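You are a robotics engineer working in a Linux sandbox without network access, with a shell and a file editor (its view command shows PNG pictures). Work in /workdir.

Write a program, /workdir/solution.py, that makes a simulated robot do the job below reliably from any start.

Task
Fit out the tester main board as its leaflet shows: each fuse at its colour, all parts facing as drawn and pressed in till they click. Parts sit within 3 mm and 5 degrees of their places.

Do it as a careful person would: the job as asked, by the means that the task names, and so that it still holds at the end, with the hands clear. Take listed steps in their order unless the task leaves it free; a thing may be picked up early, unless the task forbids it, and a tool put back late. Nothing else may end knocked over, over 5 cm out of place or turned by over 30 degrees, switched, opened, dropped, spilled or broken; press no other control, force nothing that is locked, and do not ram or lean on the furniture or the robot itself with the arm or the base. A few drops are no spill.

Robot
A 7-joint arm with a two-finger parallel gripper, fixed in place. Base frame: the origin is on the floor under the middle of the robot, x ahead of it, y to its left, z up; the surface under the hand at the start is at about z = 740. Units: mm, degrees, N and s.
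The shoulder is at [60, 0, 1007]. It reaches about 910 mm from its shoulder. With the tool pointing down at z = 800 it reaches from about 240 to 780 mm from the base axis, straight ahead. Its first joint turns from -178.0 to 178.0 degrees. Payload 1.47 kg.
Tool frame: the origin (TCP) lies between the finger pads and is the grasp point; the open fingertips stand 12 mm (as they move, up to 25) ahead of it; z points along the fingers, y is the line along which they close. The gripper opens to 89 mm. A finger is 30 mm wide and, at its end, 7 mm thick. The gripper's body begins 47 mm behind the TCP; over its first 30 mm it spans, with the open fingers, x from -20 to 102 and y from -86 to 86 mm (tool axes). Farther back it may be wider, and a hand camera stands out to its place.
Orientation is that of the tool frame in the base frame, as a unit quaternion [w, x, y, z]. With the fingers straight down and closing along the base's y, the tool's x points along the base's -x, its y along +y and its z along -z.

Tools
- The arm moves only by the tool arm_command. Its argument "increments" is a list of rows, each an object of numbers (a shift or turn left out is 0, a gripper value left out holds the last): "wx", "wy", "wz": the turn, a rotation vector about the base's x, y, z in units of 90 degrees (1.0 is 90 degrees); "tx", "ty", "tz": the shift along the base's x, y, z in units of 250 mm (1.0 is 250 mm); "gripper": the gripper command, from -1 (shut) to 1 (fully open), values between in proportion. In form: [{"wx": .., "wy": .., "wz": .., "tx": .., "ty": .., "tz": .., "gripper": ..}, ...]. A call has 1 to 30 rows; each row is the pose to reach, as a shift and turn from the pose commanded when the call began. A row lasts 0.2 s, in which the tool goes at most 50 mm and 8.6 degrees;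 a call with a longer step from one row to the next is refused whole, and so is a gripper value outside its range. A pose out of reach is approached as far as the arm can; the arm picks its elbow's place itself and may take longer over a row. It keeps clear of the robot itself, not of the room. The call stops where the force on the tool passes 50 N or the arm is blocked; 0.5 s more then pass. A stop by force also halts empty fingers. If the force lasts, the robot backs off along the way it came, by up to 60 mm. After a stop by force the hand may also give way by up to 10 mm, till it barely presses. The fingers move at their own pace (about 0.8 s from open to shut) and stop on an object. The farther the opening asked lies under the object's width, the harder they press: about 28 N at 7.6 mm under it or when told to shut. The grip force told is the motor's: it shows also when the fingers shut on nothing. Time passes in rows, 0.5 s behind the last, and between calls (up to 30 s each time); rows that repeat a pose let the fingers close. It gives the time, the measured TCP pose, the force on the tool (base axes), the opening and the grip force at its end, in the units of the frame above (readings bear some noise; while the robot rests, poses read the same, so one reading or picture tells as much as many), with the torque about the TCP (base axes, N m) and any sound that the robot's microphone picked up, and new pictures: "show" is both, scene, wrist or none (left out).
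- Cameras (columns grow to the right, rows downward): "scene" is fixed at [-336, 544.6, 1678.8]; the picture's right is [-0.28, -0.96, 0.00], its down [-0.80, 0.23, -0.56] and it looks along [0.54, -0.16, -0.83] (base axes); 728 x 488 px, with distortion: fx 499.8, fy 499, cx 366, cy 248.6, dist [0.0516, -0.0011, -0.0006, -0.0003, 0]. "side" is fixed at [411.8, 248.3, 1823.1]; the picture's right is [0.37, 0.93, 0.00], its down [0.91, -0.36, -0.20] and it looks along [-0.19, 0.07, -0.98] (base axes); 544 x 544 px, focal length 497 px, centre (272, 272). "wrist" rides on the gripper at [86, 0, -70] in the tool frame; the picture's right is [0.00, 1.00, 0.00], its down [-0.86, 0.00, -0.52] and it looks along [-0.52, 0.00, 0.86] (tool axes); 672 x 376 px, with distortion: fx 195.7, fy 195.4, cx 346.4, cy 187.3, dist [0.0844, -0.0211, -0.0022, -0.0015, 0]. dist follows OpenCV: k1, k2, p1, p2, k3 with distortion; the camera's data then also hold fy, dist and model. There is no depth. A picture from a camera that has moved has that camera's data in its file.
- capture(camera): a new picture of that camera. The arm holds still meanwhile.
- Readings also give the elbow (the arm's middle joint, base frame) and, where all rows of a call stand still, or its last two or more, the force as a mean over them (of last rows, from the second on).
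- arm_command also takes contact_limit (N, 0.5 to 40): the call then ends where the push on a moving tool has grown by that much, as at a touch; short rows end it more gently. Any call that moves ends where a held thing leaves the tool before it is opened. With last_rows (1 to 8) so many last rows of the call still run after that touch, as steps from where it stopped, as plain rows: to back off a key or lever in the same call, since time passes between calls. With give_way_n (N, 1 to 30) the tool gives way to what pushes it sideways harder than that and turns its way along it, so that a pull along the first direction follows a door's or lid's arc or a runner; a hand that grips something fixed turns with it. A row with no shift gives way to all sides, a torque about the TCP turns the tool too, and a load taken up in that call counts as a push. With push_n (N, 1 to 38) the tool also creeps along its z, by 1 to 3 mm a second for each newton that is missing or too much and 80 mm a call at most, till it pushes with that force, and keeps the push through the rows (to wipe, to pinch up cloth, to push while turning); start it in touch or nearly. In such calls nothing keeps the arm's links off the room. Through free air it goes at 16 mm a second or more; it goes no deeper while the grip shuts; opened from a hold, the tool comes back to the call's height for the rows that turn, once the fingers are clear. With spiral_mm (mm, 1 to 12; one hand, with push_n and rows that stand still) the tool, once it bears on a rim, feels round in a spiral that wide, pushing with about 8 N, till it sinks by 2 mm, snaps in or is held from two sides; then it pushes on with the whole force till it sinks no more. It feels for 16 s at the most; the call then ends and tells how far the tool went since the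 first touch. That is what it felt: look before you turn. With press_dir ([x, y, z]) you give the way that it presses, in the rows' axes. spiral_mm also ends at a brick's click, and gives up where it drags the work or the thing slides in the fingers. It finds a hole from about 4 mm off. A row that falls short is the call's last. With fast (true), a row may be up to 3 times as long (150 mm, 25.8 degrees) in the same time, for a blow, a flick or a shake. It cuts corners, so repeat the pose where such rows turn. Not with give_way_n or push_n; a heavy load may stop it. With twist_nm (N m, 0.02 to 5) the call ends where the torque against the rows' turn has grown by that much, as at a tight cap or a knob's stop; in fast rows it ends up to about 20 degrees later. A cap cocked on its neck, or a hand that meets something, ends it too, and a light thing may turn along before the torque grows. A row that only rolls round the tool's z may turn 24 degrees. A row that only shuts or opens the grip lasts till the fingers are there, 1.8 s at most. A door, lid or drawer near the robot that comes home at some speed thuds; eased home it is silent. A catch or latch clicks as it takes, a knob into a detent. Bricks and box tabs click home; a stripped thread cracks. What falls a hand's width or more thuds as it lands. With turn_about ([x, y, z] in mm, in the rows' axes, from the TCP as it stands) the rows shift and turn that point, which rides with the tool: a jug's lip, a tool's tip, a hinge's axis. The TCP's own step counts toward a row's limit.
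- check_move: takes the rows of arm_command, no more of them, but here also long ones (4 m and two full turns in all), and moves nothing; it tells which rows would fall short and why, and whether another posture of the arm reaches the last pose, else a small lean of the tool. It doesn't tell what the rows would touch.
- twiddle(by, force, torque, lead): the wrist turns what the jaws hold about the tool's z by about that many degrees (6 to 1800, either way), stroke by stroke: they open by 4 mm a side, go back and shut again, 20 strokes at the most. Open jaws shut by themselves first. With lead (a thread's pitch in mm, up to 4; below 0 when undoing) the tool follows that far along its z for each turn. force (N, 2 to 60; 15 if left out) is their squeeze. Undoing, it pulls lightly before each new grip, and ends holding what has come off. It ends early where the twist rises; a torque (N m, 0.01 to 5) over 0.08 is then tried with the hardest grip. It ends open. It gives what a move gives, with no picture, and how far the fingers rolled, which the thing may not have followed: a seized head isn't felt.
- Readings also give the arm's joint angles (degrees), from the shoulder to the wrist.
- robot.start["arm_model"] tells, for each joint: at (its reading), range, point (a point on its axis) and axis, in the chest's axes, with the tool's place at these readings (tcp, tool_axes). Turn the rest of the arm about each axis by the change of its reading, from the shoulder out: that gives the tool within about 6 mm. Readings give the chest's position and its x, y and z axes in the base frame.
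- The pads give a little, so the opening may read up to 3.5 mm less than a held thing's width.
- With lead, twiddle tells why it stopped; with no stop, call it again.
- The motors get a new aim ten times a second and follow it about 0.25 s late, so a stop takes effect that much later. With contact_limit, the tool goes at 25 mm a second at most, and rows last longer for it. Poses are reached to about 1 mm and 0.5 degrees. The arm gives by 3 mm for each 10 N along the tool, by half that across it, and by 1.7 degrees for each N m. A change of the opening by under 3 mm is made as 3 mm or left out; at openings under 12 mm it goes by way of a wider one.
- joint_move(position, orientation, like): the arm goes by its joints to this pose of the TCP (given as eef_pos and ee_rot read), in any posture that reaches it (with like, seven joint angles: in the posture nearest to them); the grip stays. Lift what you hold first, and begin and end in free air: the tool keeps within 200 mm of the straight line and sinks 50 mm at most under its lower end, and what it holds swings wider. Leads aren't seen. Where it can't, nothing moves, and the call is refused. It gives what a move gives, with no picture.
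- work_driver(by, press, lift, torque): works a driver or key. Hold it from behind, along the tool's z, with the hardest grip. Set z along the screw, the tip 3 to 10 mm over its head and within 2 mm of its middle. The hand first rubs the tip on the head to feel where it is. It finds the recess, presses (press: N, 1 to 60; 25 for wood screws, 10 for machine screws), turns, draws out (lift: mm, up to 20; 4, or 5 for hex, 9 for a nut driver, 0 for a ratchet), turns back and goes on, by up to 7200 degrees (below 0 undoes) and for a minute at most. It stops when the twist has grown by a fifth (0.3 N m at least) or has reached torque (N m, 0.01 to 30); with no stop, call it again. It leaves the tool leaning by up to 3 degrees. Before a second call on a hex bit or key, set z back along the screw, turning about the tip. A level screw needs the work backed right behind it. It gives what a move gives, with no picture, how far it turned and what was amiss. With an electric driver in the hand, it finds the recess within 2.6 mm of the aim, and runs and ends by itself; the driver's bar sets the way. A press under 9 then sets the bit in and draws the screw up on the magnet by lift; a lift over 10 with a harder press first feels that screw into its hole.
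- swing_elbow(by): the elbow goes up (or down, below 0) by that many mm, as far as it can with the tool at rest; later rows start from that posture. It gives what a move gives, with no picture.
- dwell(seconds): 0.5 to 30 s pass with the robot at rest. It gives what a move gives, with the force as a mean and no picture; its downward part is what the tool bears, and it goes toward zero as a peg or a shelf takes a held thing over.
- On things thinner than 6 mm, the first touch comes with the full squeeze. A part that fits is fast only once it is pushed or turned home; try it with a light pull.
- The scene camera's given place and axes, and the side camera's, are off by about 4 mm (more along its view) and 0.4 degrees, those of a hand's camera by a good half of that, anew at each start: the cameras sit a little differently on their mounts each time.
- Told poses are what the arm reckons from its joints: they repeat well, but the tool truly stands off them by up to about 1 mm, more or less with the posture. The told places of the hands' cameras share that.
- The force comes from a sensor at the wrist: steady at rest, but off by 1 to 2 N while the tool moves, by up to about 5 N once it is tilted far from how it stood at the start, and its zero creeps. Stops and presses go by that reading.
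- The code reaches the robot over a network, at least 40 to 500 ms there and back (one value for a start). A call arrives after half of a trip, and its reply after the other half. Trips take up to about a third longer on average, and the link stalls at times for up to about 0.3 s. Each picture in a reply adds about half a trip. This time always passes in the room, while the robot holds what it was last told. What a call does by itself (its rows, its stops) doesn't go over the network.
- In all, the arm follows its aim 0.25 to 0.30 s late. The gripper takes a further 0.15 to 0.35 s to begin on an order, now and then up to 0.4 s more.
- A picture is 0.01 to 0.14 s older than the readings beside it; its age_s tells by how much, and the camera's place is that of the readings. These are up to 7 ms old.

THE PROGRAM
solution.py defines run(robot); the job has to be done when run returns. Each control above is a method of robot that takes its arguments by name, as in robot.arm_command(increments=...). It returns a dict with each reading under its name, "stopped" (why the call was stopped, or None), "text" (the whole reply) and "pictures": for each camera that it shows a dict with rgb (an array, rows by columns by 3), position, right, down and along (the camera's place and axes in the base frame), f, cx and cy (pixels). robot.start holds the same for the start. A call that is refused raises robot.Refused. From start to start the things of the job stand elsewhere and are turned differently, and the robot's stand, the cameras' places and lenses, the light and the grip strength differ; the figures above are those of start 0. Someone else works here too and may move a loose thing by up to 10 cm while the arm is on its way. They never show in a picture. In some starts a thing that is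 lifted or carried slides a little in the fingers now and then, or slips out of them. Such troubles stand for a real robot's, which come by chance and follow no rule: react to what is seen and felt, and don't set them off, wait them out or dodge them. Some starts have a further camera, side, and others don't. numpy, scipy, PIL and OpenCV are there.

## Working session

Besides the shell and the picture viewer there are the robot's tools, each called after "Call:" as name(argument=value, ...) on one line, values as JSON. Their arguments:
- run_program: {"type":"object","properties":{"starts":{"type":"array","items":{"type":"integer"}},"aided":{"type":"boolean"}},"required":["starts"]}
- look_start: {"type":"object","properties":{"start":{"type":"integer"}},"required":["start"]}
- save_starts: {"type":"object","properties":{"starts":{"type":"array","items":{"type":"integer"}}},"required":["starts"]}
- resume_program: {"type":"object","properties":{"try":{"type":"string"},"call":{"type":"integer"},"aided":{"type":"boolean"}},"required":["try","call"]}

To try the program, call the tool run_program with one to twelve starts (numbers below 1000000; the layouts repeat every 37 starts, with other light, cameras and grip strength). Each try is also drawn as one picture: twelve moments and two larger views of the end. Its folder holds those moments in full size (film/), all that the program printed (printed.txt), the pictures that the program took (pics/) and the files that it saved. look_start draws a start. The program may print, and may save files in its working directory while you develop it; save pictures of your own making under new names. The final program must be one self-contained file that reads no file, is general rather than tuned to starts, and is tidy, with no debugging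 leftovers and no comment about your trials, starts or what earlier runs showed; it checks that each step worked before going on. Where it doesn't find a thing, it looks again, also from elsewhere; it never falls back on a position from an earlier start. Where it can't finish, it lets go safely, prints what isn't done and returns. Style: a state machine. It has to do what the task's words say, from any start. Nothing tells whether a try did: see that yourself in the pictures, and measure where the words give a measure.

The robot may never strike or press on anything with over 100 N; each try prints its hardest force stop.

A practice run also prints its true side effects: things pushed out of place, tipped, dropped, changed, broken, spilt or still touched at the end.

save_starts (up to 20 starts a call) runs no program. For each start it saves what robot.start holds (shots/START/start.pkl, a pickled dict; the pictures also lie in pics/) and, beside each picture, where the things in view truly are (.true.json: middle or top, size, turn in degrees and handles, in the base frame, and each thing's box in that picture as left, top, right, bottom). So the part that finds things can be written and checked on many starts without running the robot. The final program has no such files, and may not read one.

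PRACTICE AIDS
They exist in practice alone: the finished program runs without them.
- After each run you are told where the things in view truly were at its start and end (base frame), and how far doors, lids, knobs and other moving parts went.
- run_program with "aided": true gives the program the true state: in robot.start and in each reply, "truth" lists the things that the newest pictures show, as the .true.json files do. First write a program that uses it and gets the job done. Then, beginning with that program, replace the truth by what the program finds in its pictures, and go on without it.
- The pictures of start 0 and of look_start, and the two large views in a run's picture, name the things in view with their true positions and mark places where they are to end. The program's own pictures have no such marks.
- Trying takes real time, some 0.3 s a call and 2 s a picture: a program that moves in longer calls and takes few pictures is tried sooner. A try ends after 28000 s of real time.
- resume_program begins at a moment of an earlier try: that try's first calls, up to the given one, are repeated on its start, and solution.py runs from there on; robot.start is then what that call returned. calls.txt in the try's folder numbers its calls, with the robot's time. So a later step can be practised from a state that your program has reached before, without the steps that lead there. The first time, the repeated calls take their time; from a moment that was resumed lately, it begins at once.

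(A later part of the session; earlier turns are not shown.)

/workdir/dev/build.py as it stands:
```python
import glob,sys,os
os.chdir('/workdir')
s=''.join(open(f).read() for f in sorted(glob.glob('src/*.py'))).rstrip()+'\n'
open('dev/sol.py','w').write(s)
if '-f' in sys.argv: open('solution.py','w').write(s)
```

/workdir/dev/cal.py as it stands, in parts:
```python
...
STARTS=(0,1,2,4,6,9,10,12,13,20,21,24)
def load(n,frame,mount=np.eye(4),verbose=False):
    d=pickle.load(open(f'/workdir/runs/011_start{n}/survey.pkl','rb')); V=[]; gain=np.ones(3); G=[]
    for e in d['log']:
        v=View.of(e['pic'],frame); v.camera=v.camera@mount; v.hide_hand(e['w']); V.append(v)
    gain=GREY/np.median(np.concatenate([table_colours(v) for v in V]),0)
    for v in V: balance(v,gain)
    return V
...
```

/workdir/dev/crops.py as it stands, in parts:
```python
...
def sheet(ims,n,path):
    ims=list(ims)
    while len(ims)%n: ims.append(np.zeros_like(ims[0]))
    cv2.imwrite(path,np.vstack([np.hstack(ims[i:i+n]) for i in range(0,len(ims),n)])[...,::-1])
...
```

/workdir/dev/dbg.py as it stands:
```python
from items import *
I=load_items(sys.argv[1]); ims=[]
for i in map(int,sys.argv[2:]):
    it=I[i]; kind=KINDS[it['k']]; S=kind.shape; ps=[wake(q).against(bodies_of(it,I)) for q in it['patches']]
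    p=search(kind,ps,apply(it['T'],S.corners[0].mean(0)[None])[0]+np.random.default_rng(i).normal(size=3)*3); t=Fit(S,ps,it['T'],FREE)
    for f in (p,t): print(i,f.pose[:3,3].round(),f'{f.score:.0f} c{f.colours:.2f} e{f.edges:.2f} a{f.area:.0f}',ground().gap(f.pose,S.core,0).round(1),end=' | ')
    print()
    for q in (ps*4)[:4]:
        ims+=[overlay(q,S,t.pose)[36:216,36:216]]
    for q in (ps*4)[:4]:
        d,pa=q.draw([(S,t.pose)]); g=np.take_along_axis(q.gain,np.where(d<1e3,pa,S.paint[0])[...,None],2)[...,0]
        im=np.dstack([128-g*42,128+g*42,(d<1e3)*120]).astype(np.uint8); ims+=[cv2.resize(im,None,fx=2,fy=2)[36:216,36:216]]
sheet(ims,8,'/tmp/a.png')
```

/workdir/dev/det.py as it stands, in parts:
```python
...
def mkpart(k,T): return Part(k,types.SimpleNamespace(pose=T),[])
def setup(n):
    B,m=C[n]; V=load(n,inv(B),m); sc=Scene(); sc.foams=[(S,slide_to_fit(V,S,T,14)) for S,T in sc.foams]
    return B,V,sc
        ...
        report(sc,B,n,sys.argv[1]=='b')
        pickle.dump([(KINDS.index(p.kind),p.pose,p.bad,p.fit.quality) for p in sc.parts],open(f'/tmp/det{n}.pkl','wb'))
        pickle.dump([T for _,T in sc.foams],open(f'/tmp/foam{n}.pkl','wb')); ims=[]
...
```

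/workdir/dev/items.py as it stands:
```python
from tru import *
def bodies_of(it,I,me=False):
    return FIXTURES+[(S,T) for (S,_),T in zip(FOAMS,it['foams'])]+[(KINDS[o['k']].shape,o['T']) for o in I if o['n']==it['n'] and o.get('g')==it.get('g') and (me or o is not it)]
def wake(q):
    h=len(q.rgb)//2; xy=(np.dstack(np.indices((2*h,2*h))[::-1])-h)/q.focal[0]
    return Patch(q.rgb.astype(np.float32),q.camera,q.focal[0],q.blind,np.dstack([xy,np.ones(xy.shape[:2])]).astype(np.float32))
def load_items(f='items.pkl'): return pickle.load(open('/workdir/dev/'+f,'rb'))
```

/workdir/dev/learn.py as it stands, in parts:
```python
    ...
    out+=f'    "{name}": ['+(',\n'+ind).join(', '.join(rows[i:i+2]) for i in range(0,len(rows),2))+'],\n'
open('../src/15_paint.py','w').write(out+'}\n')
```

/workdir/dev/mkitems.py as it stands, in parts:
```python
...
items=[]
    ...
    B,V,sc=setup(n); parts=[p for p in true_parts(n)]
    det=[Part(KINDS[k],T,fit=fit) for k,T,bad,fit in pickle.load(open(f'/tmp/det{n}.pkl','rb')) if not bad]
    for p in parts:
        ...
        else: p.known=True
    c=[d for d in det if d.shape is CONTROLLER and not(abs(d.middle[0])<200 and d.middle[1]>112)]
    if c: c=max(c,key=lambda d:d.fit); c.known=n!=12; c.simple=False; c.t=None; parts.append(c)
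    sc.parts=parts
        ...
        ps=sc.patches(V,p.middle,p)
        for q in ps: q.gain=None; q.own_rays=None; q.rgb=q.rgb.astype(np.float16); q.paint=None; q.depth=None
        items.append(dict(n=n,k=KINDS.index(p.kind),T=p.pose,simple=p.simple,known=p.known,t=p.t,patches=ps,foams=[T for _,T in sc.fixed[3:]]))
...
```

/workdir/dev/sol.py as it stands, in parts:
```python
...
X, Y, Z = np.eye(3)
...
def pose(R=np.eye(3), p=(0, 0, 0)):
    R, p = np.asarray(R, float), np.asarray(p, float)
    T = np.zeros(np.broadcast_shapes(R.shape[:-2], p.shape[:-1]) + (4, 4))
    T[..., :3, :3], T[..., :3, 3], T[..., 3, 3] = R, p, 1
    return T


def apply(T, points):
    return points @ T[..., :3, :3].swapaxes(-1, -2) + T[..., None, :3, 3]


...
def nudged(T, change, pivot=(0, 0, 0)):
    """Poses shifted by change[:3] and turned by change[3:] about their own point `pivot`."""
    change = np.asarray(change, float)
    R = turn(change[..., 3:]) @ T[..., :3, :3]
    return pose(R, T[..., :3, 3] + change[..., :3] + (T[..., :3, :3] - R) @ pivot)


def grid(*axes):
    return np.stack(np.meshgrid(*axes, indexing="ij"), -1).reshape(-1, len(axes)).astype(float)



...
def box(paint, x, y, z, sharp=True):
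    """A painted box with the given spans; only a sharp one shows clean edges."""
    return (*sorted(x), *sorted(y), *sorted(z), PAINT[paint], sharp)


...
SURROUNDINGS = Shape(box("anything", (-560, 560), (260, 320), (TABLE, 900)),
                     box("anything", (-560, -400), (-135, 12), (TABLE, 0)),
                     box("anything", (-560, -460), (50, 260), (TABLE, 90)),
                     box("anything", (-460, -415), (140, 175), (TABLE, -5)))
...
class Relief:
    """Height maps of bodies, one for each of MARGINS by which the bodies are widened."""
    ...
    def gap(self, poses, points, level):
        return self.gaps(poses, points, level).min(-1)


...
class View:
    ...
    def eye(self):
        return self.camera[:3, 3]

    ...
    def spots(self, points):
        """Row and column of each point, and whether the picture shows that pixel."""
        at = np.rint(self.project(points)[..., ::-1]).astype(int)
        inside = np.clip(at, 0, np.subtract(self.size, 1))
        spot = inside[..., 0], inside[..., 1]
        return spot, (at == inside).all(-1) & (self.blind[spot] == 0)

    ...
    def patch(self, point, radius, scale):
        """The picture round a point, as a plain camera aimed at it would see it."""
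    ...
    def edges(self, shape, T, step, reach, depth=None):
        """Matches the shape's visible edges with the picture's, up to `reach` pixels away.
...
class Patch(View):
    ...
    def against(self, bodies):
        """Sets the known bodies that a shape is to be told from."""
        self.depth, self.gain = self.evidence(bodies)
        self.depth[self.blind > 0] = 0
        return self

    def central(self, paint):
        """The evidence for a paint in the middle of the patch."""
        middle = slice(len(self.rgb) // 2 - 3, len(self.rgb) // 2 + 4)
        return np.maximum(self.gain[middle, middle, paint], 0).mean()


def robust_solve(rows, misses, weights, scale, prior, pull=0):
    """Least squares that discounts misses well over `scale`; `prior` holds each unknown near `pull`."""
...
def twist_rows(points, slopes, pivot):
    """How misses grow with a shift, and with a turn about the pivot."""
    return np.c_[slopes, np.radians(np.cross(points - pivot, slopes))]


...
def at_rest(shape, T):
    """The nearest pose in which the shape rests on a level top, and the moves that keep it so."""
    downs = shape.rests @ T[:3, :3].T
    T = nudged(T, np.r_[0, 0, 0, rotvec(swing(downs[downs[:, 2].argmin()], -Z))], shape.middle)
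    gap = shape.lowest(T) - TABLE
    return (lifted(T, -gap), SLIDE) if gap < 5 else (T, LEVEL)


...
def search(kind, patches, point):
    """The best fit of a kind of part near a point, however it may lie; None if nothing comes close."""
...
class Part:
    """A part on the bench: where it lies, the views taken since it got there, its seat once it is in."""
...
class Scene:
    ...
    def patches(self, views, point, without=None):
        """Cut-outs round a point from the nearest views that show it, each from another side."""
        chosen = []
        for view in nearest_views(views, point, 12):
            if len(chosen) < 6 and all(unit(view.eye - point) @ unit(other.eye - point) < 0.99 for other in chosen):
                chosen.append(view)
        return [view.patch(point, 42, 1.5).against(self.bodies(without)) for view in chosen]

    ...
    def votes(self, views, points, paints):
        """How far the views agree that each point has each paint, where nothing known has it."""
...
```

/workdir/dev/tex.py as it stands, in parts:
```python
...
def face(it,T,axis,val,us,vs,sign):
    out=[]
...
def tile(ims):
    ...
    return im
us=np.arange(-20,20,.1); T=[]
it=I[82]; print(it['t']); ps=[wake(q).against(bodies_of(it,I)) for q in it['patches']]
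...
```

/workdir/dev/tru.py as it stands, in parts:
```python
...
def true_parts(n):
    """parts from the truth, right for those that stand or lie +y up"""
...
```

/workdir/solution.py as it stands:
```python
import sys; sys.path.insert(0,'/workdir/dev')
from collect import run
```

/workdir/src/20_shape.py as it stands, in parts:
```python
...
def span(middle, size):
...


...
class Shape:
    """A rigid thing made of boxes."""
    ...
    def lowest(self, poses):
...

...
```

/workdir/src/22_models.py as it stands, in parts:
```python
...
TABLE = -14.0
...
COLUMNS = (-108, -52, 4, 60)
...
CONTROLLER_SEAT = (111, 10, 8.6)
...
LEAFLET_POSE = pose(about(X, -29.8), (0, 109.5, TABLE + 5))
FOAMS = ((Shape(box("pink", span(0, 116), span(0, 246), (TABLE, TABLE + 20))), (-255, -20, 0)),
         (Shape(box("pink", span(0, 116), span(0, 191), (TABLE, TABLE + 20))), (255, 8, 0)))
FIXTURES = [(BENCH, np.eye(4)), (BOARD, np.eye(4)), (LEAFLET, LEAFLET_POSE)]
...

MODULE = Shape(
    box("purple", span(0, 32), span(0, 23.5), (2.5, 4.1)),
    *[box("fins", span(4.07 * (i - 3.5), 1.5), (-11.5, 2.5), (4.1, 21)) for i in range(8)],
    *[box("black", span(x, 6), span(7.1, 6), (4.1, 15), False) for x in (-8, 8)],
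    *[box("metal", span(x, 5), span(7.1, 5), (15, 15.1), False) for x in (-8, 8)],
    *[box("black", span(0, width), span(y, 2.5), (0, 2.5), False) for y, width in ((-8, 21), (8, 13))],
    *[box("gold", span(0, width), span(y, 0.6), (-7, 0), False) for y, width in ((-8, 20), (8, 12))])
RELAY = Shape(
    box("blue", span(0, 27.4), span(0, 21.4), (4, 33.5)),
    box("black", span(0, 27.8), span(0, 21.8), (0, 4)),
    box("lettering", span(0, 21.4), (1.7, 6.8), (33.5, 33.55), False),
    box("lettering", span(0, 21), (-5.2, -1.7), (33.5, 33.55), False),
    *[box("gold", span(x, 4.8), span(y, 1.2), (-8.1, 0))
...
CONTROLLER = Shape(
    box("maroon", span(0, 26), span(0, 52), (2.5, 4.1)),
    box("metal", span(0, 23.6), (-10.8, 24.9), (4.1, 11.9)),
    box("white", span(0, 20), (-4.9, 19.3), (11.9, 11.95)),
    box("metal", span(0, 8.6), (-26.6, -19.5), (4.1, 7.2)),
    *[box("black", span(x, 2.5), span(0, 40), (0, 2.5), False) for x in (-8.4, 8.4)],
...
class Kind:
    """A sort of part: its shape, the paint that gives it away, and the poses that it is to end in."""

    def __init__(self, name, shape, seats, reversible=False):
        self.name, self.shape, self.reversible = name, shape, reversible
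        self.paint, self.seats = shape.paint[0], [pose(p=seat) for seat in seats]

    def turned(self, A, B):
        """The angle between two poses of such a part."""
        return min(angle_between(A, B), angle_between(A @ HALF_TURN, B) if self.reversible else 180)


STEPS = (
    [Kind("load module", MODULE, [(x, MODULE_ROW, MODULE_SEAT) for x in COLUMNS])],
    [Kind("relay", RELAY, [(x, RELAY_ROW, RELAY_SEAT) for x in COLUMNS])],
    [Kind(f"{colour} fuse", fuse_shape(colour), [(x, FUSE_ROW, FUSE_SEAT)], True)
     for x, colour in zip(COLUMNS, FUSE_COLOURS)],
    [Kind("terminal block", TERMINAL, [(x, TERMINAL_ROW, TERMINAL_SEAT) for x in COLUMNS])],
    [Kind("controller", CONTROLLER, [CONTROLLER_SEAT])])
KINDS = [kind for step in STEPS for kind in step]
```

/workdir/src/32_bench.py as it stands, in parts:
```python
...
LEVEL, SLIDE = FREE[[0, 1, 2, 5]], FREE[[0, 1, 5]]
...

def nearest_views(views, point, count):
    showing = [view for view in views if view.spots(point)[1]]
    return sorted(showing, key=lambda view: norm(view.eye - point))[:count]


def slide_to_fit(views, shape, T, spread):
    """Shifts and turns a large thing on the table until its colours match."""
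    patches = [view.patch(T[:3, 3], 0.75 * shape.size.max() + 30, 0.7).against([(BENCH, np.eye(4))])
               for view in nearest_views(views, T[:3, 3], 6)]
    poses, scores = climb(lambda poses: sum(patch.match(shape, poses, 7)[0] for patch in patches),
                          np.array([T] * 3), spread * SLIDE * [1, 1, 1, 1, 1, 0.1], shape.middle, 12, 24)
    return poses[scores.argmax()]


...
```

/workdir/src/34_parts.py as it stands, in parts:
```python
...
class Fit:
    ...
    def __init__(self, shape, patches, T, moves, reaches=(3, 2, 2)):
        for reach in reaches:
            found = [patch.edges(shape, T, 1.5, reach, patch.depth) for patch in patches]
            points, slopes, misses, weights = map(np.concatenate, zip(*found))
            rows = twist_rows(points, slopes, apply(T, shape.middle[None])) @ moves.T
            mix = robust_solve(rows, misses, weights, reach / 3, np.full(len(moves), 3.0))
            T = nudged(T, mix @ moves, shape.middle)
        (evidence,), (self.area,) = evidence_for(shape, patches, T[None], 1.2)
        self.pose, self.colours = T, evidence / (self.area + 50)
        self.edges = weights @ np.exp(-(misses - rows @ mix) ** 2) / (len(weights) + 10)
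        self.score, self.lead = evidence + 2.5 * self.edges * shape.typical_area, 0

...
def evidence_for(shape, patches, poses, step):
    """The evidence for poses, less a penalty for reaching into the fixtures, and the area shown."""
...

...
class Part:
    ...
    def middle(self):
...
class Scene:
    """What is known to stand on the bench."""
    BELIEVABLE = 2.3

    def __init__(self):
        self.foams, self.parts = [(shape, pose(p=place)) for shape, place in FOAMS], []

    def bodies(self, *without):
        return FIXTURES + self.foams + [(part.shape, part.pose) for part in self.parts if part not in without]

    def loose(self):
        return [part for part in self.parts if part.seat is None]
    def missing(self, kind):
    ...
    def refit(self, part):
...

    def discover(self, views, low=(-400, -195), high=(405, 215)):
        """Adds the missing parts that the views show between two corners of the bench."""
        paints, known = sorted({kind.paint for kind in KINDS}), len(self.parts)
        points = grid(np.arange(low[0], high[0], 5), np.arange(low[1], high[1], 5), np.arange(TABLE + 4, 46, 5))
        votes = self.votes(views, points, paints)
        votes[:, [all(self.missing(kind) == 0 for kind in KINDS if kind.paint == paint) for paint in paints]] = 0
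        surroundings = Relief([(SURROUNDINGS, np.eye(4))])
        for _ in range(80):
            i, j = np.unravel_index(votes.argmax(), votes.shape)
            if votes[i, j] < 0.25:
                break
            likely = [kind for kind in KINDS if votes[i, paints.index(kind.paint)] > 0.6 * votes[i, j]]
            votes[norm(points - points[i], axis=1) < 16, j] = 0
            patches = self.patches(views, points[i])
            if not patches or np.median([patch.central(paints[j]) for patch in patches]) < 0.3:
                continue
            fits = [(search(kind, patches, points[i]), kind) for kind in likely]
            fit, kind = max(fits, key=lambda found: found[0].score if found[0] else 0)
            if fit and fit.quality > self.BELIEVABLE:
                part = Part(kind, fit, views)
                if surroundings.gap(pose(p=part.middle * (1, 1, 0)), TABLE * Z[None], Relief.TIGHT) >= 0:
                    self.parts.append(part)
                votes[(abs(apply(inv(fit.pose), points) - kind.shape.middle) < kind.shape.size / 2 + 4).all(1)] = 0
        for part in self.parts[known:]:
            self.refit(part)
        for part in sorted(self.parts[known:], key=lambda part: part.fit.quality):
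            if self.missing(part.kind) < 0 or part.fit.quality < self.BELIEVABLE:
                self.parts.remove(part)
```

View /tmp/a.png

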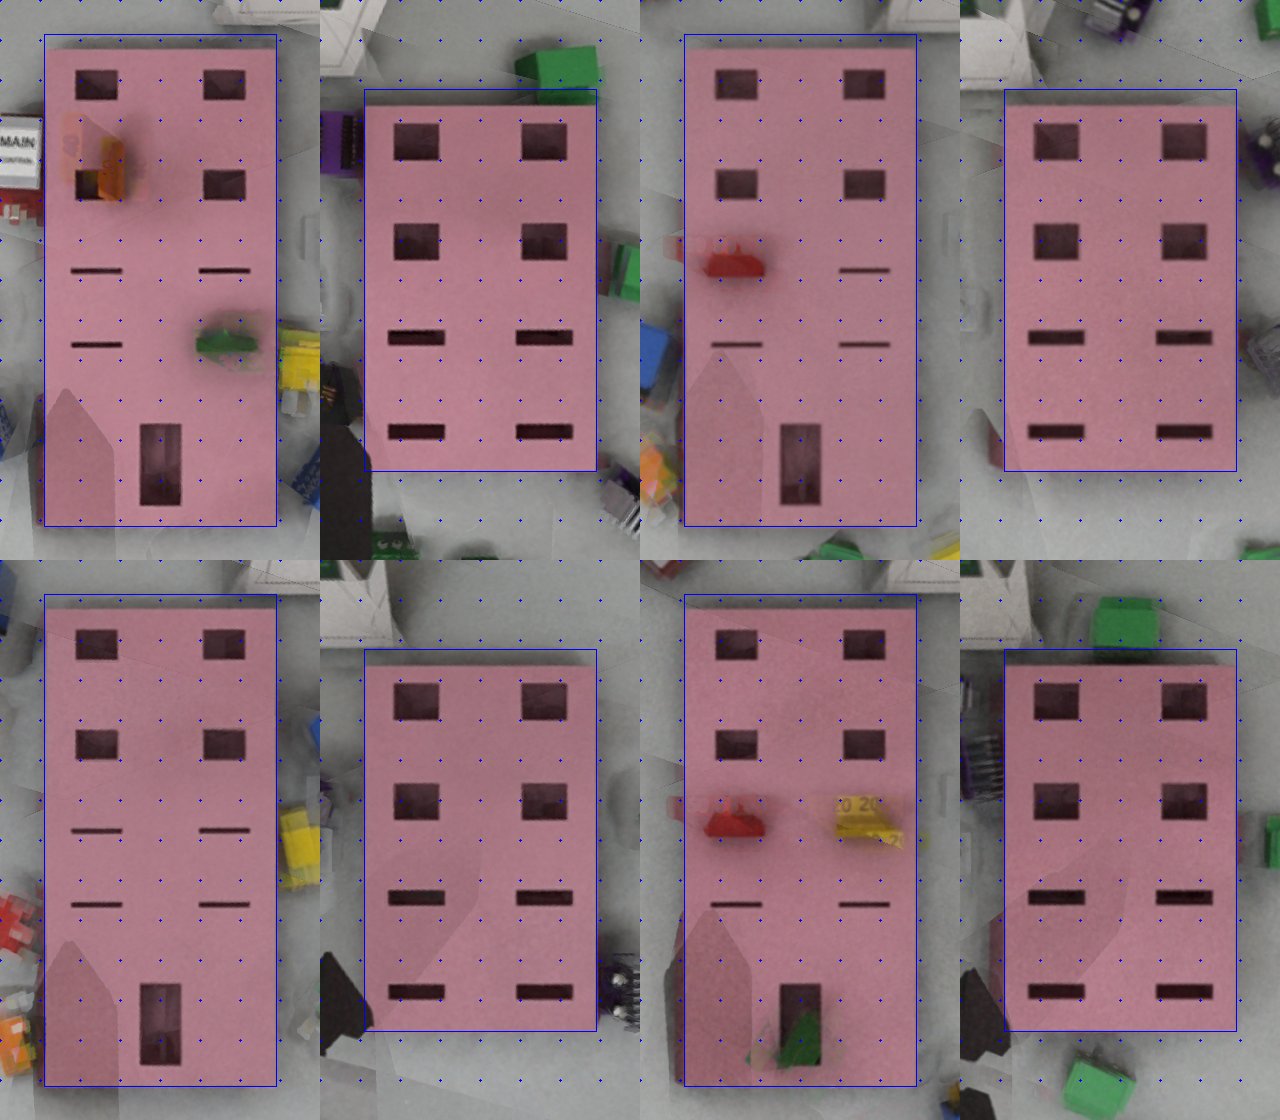

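```bash
cd /workdir; python3 - <<'E'
s=open('src/22_models.py').read()
s=s.replace('span(0, 246), (TABLE, TABLE + 20))), (-255, -20, 0))','span(0, 239), (TABLE, TABLE + 20))), (-255, -23.5, 0))').replace('span(0, 191), (TABLE, TABLE + 20))), (255, 8, 0))','span(0, 183), (TABLE, TABLE + 20))), (255, 4.5, 0))')
open('src/22_models.py','w').write(s)
s=open('src/34_parts.py').read()
a=s.index('        for reach in reaches:\n'); b=s.index('        self.score, self.lead =')
s=s[:a]+'''        self.pose, self.edges = align_edges(shape, patches, T, moves, reaches)
        (evidence,), (self.area,) = evidence_for(shape, patches, self.pose[None], 1.2)
        self.colours = evidence / (self.area + 50)
'''+s[b:]
open('src/34_parts.py','w').write(s)
s=open('src/32_bench.py').read()
s=s.replace('''def nearest_views(''','''def align_edges(shape, patches, T, moves, reaches):
    """Moves a pose till the shape's edges lie on the pictures'; also gives the share that then do."""
    for reach in reaches:
        found = [patch.edges(shape, T, 1.5, reach, patch.depth) for patch in patches]
        points, slopes, misses, weights = map(np.concatenate, zip(*found))
        rows = twist_rows(points, slopes, apply(T, shape.middle[None])) @ moves.T
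        mix = robust_solve(rows, misses, weights, reach / 3, np.full(len(moves), 3.0))
        T = nudged(T, mix @ moves, shape.middle)
    return T, weights @ np.exp(-(misses - rows @ mix) ** 2) / (len(weights) + 10)


def nearest_views(''')
s=s.replace('''    return poses[scores.argmax()]
''','''    return align_edges(shape, patches, poses[scores.argmax()], SLIDE, (4, 3, 2))[0]
''').replace('until its colours match','until its colours and edges match')
open('src/32_bench.py','w').write(s)
E
cd dev; python3 build.py; export OMP_NUM_THREADS=1 OPENBLAS_NUM_THREADS=1
python3 det.py b 0 1 2 4 6 9 > /tmp/o1 2>&1 & python3 det.py b 10 12 13 20 21 24 > /tmp/o2 2>&1; wait; cat /tmp/o1 /tmp/o2 | cut -c1-130 | head -70
```

```text
0 time 1.0 40.4
 0 controller     [-348  150   -5] c 1.0 e 0.55 a 844 l 860 
 0 MISSED load module [  74. -119.   -0.] 0
 0 MISSED load module [337.  74.  -0.] 0
1 time 0.6 32.9
 1 controller     [ -25 -105   -5] c 1.3 e 0.48 a 1323 l 1917 
 1 load module    [168  43  -1] c 1.3 e 0.41 a 815 l 461 d [ 1.  -0.6 -0.9] yaw -1 tilt 6/0 xz 0.1 BAD
2 time 0.5 32.0
 2 controller     [-244  171   -5] c 1.4 e 0.59 a 700 l 1382 
 2 MISSED load module [348. 156.  -1.] 0
4 time 0.6 34.3
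 4 controller     [-184  -33   -5] c 2.4 e 0.34 a 1260 l 30 
 4 MISSED load module [351. 117.   0.] 0
 4 MISSED load module [  84. -128.    0.] 0
6 time 0.6 34.1
 6 load module    [331 -68  -1] c 1.3 e 0.48 a 720 l 271 d [ 0.9  1.8 -1.4] yaw 1 tilt 6/0 xz -0.1 BAD
 6 controller     [-376   41   -5] c 1.2 e 0.65 a 1329 l 2027 
 6 load module    [158  35   0] c 1.5 e 0.51 a 711 l 779 d [ 0.9  3.2 -0.4] yaw -1 tilt 0/0 xz 0.0 BAD
9 time 0.5 30.7
 9 controller     [-327   37   -5] c 1.2 e 0.72 a 956 l 2097 
10 time 1.0 37.5
 10 controller     [ -92 -135   -5] c 1.6 e 0.58 a 1130 l 1923 
 10 load module    [184 101   4] c 1.6 e 0.50 a 785 l 462 d [ 0.2  0.1 -1.5] yaw 5 tilt 2/116 xz 0.8 BAD
12 time 0.5 35.1
 12 controller     [-90  95   8] c 1.4 e 0.46 a 1008 l 1345 
 12 MISSED load module [ 342. -133.   -1.] 0
 12 MISSED load module [333. 148.  -1.] 0
13 time 0.6 28.9
 13 controller     [ -63 -108   -1] c 2.0 e 0.57 a 916 l 491 
 13 MISSED blue relay [-23.  -5.  20.] 0
 13 MISSED red blade fuse [-334.   34.  -11.] 87
20 time 0.6 33.1
 20 controller     [ -75 -104   -2] c 1.4 e 0.59 a 1197 l 2298 
 20 load module    [ 276 -157    0] c 1.4 e 0.51 a 857 l 571 d [1.6 0.7 0.2] yaw 0 tilt 9/0 xz -0.1 BAD
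21 time 0.5 35.5
 21 controller     [-335  143   -5] c 1.0 e 0.68 a 961 l 1120 
24 time 0.5 31.9
 24 controller     [ -85 -135   -5] c 1.4 e 0.60 a 984 l 1361 
 24 terminal block [356  96  -6] c 2.7 e 0.52 a 826 l 571 d [-1.2 -0.   2.7] yaw -0 tilt -0/90 xz 0.0 BAD
```

```bash
cd /workdir/dev; cat > tex2.py <<'E'
from items import *
exec(open('tex.py').read().split('us=np.arange')[0].replace('<.45','<lim'))
us=np.arange(-20,20,.1); T=[]; P=[]
for it in I:
    if KINDS[it['k']].shape is MODULE and it['simple'] and it['t']['tilt']<2:
        ps=[wake(q).against(bodies_of(it,I)) for q in it['patches']]; A,m=at_rest(MODULE,it['T']); P.append((it,align_edges(MODULE,ps,A,m,(2,1.5,1.5))[0]))
print(np.mean([(inv(it['T'])@A)[:3,3] for it,A in P],0),np.std([(inv(it['T'])@A)[:3,3] for it,A in P],0))
zs=np.arange(30,-10,-.1)
for axis,val,vs,sg,lim in ((1,-11.5,zs,-1,.55),(1,11.5,zs,1,.55),(1,2.5,zs,1,.55),(0,15,zs,1,.55),(0,-15,zs,-1,.55),(2,21,-us,1,.8),(2,15,-us,1,.7),(2,4.1,-us,1,.8)):
    ims=[]
    for it,A in P: ims+=face(it,A,axis,val,us,vs,sg)
    print(len(ims),end=' '); T.append(tile(ims))
sheet(T,4,'/tmp/a.png')
E
python3 tex2.py
```

```text
[-0.06  0.24  0.32] [0.52 0.47 0.5 ]
22 19 18 13 12 63 88 68 
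```

View /tmp/a.png

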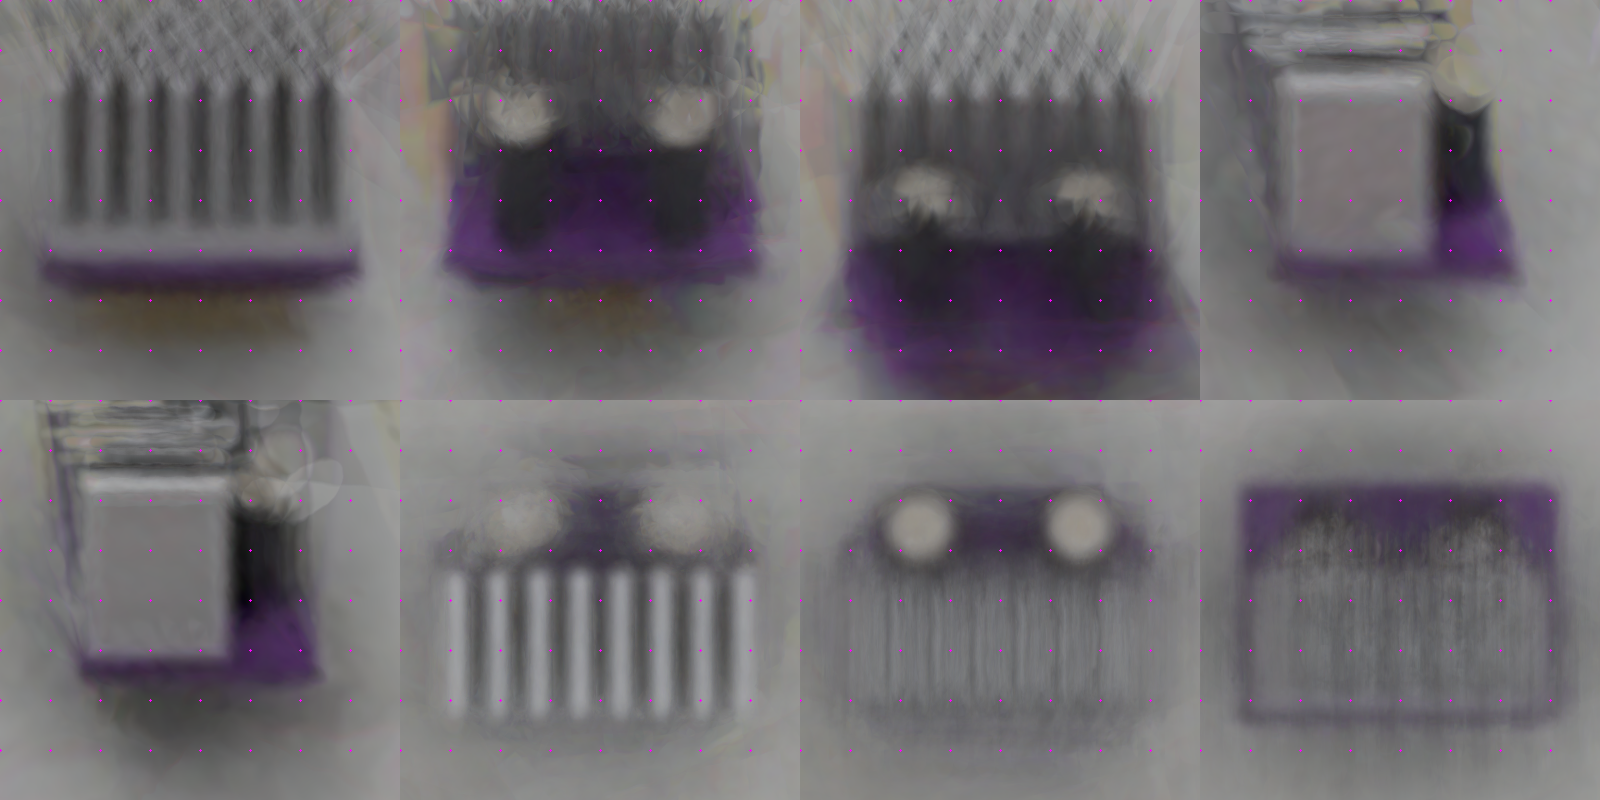

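```bash
cd /workdir; python3 - <<'E'
s=open('src/22_models.py').read()
a=s.index('MODULE = Shape('); b=s.index('    *[box("black", span(0, width), span(y, 2.5)')
s=s[:a]+'''MODULE = Shape(
    box("purple", span(0, 32), span(0, 23.7), (2.5, 4.1)),
    box("fins", span(0, 29.9), (-11.4, 2.7), (4.1, 7.3), False),
    *[box("fins", span(4.07 * (i - 3.5), 1.5), (-11.5, 2.8), (4.1, 21)) for i in range(8)],
    box("gaps", span(0, 28), (-11, 2.3), (7.3, 20.5), False),
    *[box("black", span(x, 6.2), span(7.3, 6.2), (4.1, 15), False) for x in (-8, 8)],
    *[box("metal", span(x, 5.4), span(7.3, 5.4), (15, 15.1), False) for x in (-8, 8)],
'''+s[b:]
open('src/22_models.py','w').write(s)
s=open('src/15_paint.py').read()
s=s.replace('    "gold":','    "gaps": [(1, -1.2, 0, 0, 0.4, 0.05, 0.05)],\n    "gold":');open('src/15_paint.py','w').write(s)
s=open('dev/learn.py').read().replace('fins=3,','fins=2,gaps=2,');open('dev/learn.py','w').write(s)
s=open('dev/mkitems.py').read()
s=s.replace("    c=[d for d in det if d.shape is CONTROLLER and not(abs(d.middle[0])<200 and d.middle[1]>112)]","    c=[d for d in det if d.shape is CONTROLLER]").replace("c=max(c,key=lambda d:d.fit); c.known=n!=12;","c=c[0]; c.known=True;").replace("Part(KINDS[k],T,fit=fit)","mkpart(KINDS[k],T)")
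s=s.replace("        for q in ps: q.gain=None;","""        if p.known and (p.simple or p.shape is MODULE and p.t['tilt']<2): A,m=at_rest(p.shape,p.pose); p.pose=align_edges(p.shape,ps,A,m,(2,1.5,1.5))[0]
        if n==13 and p.shape is RELAY and p.t['tilt']==0: p.known=False
        for q in ps: q.gain=None;""")
open('dev/mkitems.py','w').write(s)
E
cd dev; python3 build.py; export OMP_NUM_THREADS=1 OPENBLAS_NUM_THREADS=1; python3 mkitems.py && python3 learn.py | grep -E "fins|gaps|hole|maroon|purple" && python3 build.py && python3 ev.py mtc
```

```text
Traceback (most recent call last):
  File "/workdir/dev/mkitems.py", line 21, in <module>
    items.append(dict(n=n,k=KINDS.index(p.kind),T=p.pose,simple=p.simple,known=p.known,t=p.t,patches=ps,foams=[T for _,T in sc.fixed[3:]]))
                                                                                                                            ^^^^^^^^
AttributeError: 'Scene' object has no attribute 'fixed'
```

```bash
cd /workdir/dev; sed -i 's/sc.fixed\[3:\]/sc.foams/' mkitems.py; export OMP_NUM_THREADS=1 OPENBLAS_NUM_THREADS=1; python3 mkitems.py && python3 learn.py | grep -E "fins|gaps|hole|maroon|purple" && python3 build.py && python3 ev.py mtc
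```

```text
204 201 133
fins 158265 [-0.9   0.    0.03] [0.4  0.05 0.07]
gaps 115857 [-1.19 -0.    0.02] [0.41 0.04 0.05]
purple 70479 [-1.48  0.26  0.39] [0.34 0.14 0.21]
maroon 39062 [-1.22  0.64 -0.04] [0.31 0.22 0.06]
hole 1802 [-1.98 -0.38 -0.37] [0.54 0.27 0.21]
m 48 bad 0 pct50/90 d [0.17 1.64] a [0.15 2.35] fit [0.63 0.87 1.19] e [0.39 0.49 0.63] lead [381. 718. 949.] t 0.78
  #102 s10 ? d0.8 a113 flip0 fit1.7 e0.67 l1001
t 48 bad 0 pct50/90 d [0.02 0.71] a [0.03 0.42] fit [1.66 2.2  2.68] e [0.43 0.5  0.64] lead [224. 540. 664.] t 0.39
  #201 s24 ? d2.9 a1 flip0 fit2.7 e0.51 l569
c 12 bad 0 pct50/90 d [0.04 0.19] a [0.14 0.34] fit [1.01 1.05 1.38] e [0.34 0.47 0.58] lead [  23.  572. 1229.] t 0.66
```

```bash
cd /workdir
python3 - <<'E'
s=open('src/22_models.py').read()
s=s.replace('''    """A sort of part: its shape, the paint that gives it away, and the poses that it is to end in."""

    def __init__(self, name, shape, seats, reversible=False):
        self.name, self.shape, self.reversible = name, shape, reversible
''','''    """A sort of part: its shape, the poses that it is to end in, the least quality of a true fit."""

    def __init__(self, name, shape, seats, believable, reversible=False):
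        self.name, self.shape, self.believable, self.reversible = name, shape, believable, reversible
''')
s=s.replace('MODULE_SEAT) for x in COLUMNS])','MODULE_SEAT) for x in COLUMNS], 1.45)').replace('RELAY_SEAT) for x in COLUMNS])','RELAY_SEAT) for x in COLUMNS], 2.2)').replace('FUSE_SEAT)], True)','FUSE_SEAT)], 2.0, True)').replace('TERMINAL_SEAT) for x in COLUMNS])','TERMINAL_SEAT) for x in COLUMNS], 2.2)').replace('[CONTROLLER_SEAT])','[CONTROLLER_SEAT], 1.6)')
open('src/22_models.py','w').write(s)
s=open('src/34_parts.py').read()
s=s.replace('    BELIEVABLE = 2.3\n','').replace('fit.quality > self.BELIEVABLE','fit.quality > kind.believable').replace('< self.BELIEVABLE','< part.kind.believable')
open('src/34_parts.py','w').write(s)
E
cd dev; python3 build.py; export OMP_NUM_THREADS=1 OPENBLAS_NUM_THREADS=1
python3 det.py b 0 1 2 4 6 9 > /tmp/o1 2>&1 & python3 det.py b 10 12 13 20 21 24 > /tmp/o2 2>&1; wait; cat /tmp/o1 /tmp/o2 | grep -v controller | cut -c1-130 | head -70; grep -c controller /tmp/o1 /tmp/o2
```

```text
0 time 1.0 38.8
1 time 0.6 31.5
2 time 0.6 32.9
 2 MISSED load module [348. 156.  -1.] 0
4 time 0.6 31.1
 4 MISSED load module [351. 117.   0.] 0
 4 MISSED load module [  84. -128.    0.] 0
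6 time 0.5 31.4
9 time 0.6 33.0
10 time 1.1 35.4
 10 MISSED load module [ 316. -125.   -0.] 0
12 time 0.5 32.5
13 time 0.6 29.2
 13 relay          [-21  -2  11] c 1.7 e 0.26 a 1063 l 55 d [ 3.  -2.8 -9.3] yaw -77 tilt 23/0 xz -0.1 BAD
 13 MISSED load module [ 157. -154.   -1.] 0
 13 MISSED red blade fuse [-334.   34.  -11.] 87
20 time 0.5 32.1
21 time 0.5 32.3
24 time 0.5 31.7
 24 terminal block [356  96  -6] c 2.7 e 0.51 a 826 l 570 d [-1.2  0.   2.7] yaw -0 tilt -0/90 xz 0.0 BAD
 24 MISSED load module [366. -67.  -1.] 0
 24 MISSED load module [ 212. -162.   -1.] 0
/tmp/o1:6
/tmp/o2:6
```

```bash
cd /workdir/dev; cat > dbg2.py <<'E'
from tru import *
for n in (4,13,24):
    B,V,sc=setup(n); paints=sorted({k.paint for k in KINDS})
    for p in true_parts(n):
        if p.shape is MODULE or n==13 and 'red' in p.kind.name:
            P=p.middle+grid(*[np.arange(-20,21,5)]*3); P=P[P[:,2]>TABLE+3]; vs=[v for v in V if v.spots(p.middle)[1]]
            v=sc.votes(vs,P,[p.kind.paint])[:,0]; i=v.argmax(); ps=sc.patches(V,P[i]); f=search(p.kind,ps,P[i])
            print(n,p.kind.name,p.middle.round(),len(vs),'vote',v[i].round(2),(P[i]-p.middle),np.round([q.central(p.kind.paint) for q in ps],1),f and (round(f.score),round(f.quality,2),norm(f.pose[:3,3]-p.pose[:3,3]).round(1)))
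E
export OMP_NUM_THREADS=1 OPENBLAS_NUM_THREADS=1; python3 dbg2.py
```

```text
4 load module [301. 142.   0.] 3 vote 0.61 [  0. -15.   5.] [2.9 3.  2.9] (2280, np.float64(2.25), np.float64(1.4))
4 load module [351. 117.   0.] 4 vote 0.45 [ -5. -15.  -5.] [1.4 1.6 1.6] (1836, np.float64(1.87), np.float64(2.2))
4 load module [171. -64.   0.] 11 vote 0.87 [-5. 10.  5.] [3. 3. 3. 3. 3. 3.] (2899, np.float64(3.09), np.float64(0.8))
4 load module [  84. -128.    0.] 13 vote 0.52 [ -5. -15.  -5.] [2.2 1.2 0.5 2.4 2.9 0. ] (1894, np.float64(2.05), np.float64(0.6))
13 load module [ 157. -154.   -1.] 4 vote 0.52 [15. -5.  0.] [2.9 3. ] (2548, np.float64(2.69), np.float64(2.0))
13 load module [270. 168.  -1.] 4 vote 0.54 [ -5. -10.  -5.] [2.2 1.8 2.  2.2 1.6] (2623, np.float64(2.88), np.float64(1.3))
13 load module [174. -92.   1.] 6 vote 0.66 [-5.  0. 15.] [2.3 3.  2.8 2.1] (2731, np.float64(2.87), np.float64(10.8))
13 load module [371.  93.  -1.] 5 vote 0.58 [-15.   0.  -5.] [1.6 1.7 1.9 1.8 1.9] (2873, np.float64(3.0), np.float64(1.3))
13 red fuse [-334.   34.  -11.] 7 vote 0.75 [ 5.  5. 10.] [3.  3.  3.  3.  3.  1.6] (2441, np.float64(4.09), np.float64(1.0))
24 load module [366. -67.  -1.] 8 vote 0.49 [5. 0. 5.] [3.  1.8 1.2 0.6 0.8 0.1] (2742, np.float64(2.81), np.float64(1.4))
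24 load module [ 212. -162.   -1.] 2 vote 0.41 [ 0. -5. 10.] [2.4 0.2] (2929, np.float64(2.99), np.float64(1.5))
24 load module [ 284. -129.   -1.] 8 vote 0.66 [-15.   5.   0.] [2.7 0.1 3.  2.9 2.8 2.9] (2659, np.float64(2.88), np.float64(2.1))
24 load module [109.  58.  13.] 11 vote 0.73 [5. 0. 0.] [2.  3.  2.5 1.6 1.3 3. ] (3322, np.float64(3.37), np.float64(1.0))
```

```bash
cd /workdir; python3 - <<'E'
s=open('src/34_parts.py').read()
a=s.index('    def discover(')
s=s[:a]+'''    def wanted(self, kind):
        """Whether parts of a kind are missing, not counting those that fit badly."""
        sure = [part for part in self.parts if part.kind is kind and part.fit.quality > 1.4 * kind.believable]
        return self.missing(kind) > 0 or len(sure) < len(kind.seats)

    def discover(self, views, low=(-400, -195), high=(405, 215)):
        """Adds the missing parts that the views show between two corners of the bench."""
        kinds, known = [kind for kind in KINDS if self.missing(kind) > 0], len(self.parts)
        paints = sorted({kind.paint for kind in KINDS})
        points = grid(np.arange(low[0], high[0], 5), np.arange(low[1], high[1], 5), np.arange(TABLE + 4, 46, 5))
        votes, searches = self.votes(views, points, paints), 0
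        surroundings = Relief([(SURROUNDINGS, np.eye(4))])
        while searches < 50:
            votes[:, [not any(self.wanted(kind) for kind in kinds if kind.paint == paint) for paint in paints]] = 0
            i, j = np.unravel_index(votes.argmax(), votes.shape)
            if votes[i, j] < 0.27:
                break
            likely = [kind for kind in kinds if votes[i, paints.index(kind.paint)] > 0.6 * votes[i, j]]
            votes[norm(points - points[i], axis=1) < 16, j] = 0
            patches = self.patches(views, points[i])
            if not patches or np.median([patch.central(paints[j]) for patch in patches]) < 0.5:
                continue
            searches += 1
            fits = [(search(kind, patches, points[i]), kind) for kind in likely]
            fit, kind = max(fits, key=lambda found: found[0].score if found[0] else 0)
            if fit and fit.quality > kind.believable:
                part = Part(kind, fit, views)
                if surroundings.gap(pose(p=part.middle * (1, 1, 0)), TABLE * Z[None], Relief.TIGHT) >= 0:
                    self.parts.append(part)
                near = abs(apply(inv(fit.pose), points) - kind.shape.middle) - kind.shape.size / 2
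                votes[near.max(1) < 4] = 0
                votes[near.max(1) < 14, j] *= 0.6
        for part in self.parts[known:]:
            self.refit(part)
        for part in sorted(self.parts[known:], key=lambda part: part.fit.quality):
            if self.missing(part.kind) < 0 or part.fit.quality < part.kind.believable:
                self.parts.remove(part)
'''
open('src/34_parts.py','w').write(s)
E
cd dev; python3 build.py; export OMP_NUM_THREADS=1 OPENBLAS_NUM_THREADS=1
python3 det.py b 0 1 2 4 6 9 > /tmp/o1 2>&1 & python3 det.py b 10 12 13 20 21 24 > /tmp/o2 2>&1; wait; cat /tmp/o1 /tmp/o2 | grep -v controller | cut -c1-130 | head -70; grep -c controller /tmp/o1 /tmp/o2
```

```text
0 time 1.1 28.1
1 time 0.6 18.6
2 time 0.6 22.8
4 time 0.5 20.3
6 time 0.6 20.1
9 time 0.5 22.2
10 time 1.0 26.4
12 time 0.6 20.8
13 time 0.6 35.0
 13 relay          [-21  -2  11] c 1.7 e 0.26 a 1063 l 55 d [ 3.  -2.8 -9.3] yaw -77 tilt 23/0 xz -0.1 BAD
20 time 0.6 24.4
21 time 0.5 21.7
24 time 0.5 19.9
 24 terminal block [356  96  -6] c 2.7 e 0.51 a 826 l 570 d [-1.2  0.   2.7] yaw -0 tilt -0/90 xz 0.0 BAD
/tmp/o1:6
/tmp/o2:5
```

```bash
cd /workdir/dev; grep -h controller /tmp/o1 /tmp/o2; python3 - <<'E'
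from det import *
for n in STARTS:
    out=[]
    for k,T,bad,q in pickle.load(open(f'/tmp/det{n}.pkl','rb')):
        p=mkpart(KINDS[k],T); up=T[2,:3]; a=abs(up).argmax(); low=p.shape.lowest(T)
        if low>TABLE+1.5 and not (KINDS[k].reversible and up[2]>.95) or abs(up[a])<.985: out.append(f"{p.kind.name.split()[-1][:4]}{p.middle.round().astype(int).tolist()} up{up.round(1).tolist()}".replace(', ',','))
    print(n,' | '.join(out))
E
```

```text
 0 controller     [-348  150   -5] c 1.0 e 0.55 a 844 l 928 
 1 controller     [ -25 -105   -5] c 1.2 e 0.47 a 1324 l 1926 
 2 controller     [-244  171   -5] c 1.5 e 0.59 a 700 l 1289 
 4 controller     [-184  -33   -5] c 2.4 e 0.34 a 1260 l 72 
 6 controller     [-376   41   -5] c 1.2 e 0.65 a 1329 l 2109 
 9 controller     [-327   37   -5] c 1.2 e 0.68 a 951 l 2110 
 10 controller     [ -92 -135   -5] c 1.6 e 0.58 a 1129 l 1909 
 12 controller     [-90  95   8] c 1.4 e 0.45 a 1012 l 1346 
 20 controller     [ -75 -104   -2] c 1.5 e 0.59 a 1197 l 2295 
 21 controller     [-335  143   -5] c 1.0 e 0.68 a 961 l 1189 
 24 controller     [ -85 -135   -5] c 1.4 e 0.61 a 1030 l 1388 
0 rela[-90,-79,11] up[0.0,1.0,-0.0] | rela[-29,95,9] up[0.9,-0.0,-0.5]
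1 bloc[146,-10,6] up[0.3,0.9,0.1] | bloc[32,61,14] up[-0.0,-0.0,1.0] | rela[-153,36,6] up[-0.3,0.9,-0.2]
2 modu[99,56,14] up[0.0,0.0,1.0] | modu[108,-48,14] up[-0.0,-0.0,1.0]
4 rela[-21,34,21] up[-0.0,0.0,1.0] | bloc[19,-107,-6] up[0.0,1.0,0.2]
6 bloc[-80,50,9] up[-0.0,-0.8,0.5] | bloc[82,3,14] up[0.0,-0.0,1.0] | modu[-22,6,15] up[-0.0,-0.0,1.0] | rela[-21,90,9] up[-0.2,0.9,-0.4] | rela[-153,36,6] up[-0.0,0.8,-0.6]
9 rela[-358,-98,0] up[0.3,1.0,0.0]
10 bloc[28,83,7] up[0.0,1.0,-0.0] | rela[-88,96,4] up[-0.8,0.6,-0.0] | modu[-52,-161,-1] up[0.0,-0.6,-0.8] | modu[185,101,6] up[0.8,-0.4,-0.4]
12 bloc[35,-80,7] up[0.0,1.0,0.0] | cont[-90,95,8] up[0.9,-0.4,0.3]
13 rela[-21,-2,11] up[-0.1,-0.4,0.9] | bloc[92,76,7] up[0.0,1.0,-0.0]
20 bloc[95,-36,7] up[-0.0,1.0,0.0] | rela[-157,34,2] up[-0.0,1.0,-0.3] | rela[-65,84,11] up[-0.0,1.0,-0.0] | cont[-75,-104,-2] up[0.1,-0.2,1.0]
21 rela[29,-7,21] up[0.0,0.0,1.0] | modu[134,-38,13] up[-0.0,0.0,1.0]
24 bloc[95,-49,7] up[-0.0,1.0,0.0] | rela[-168,-1,2] up[-0.3,1.0,-0.0] | modu[109,57,13] up[-0.0,0.0,1.0]
```

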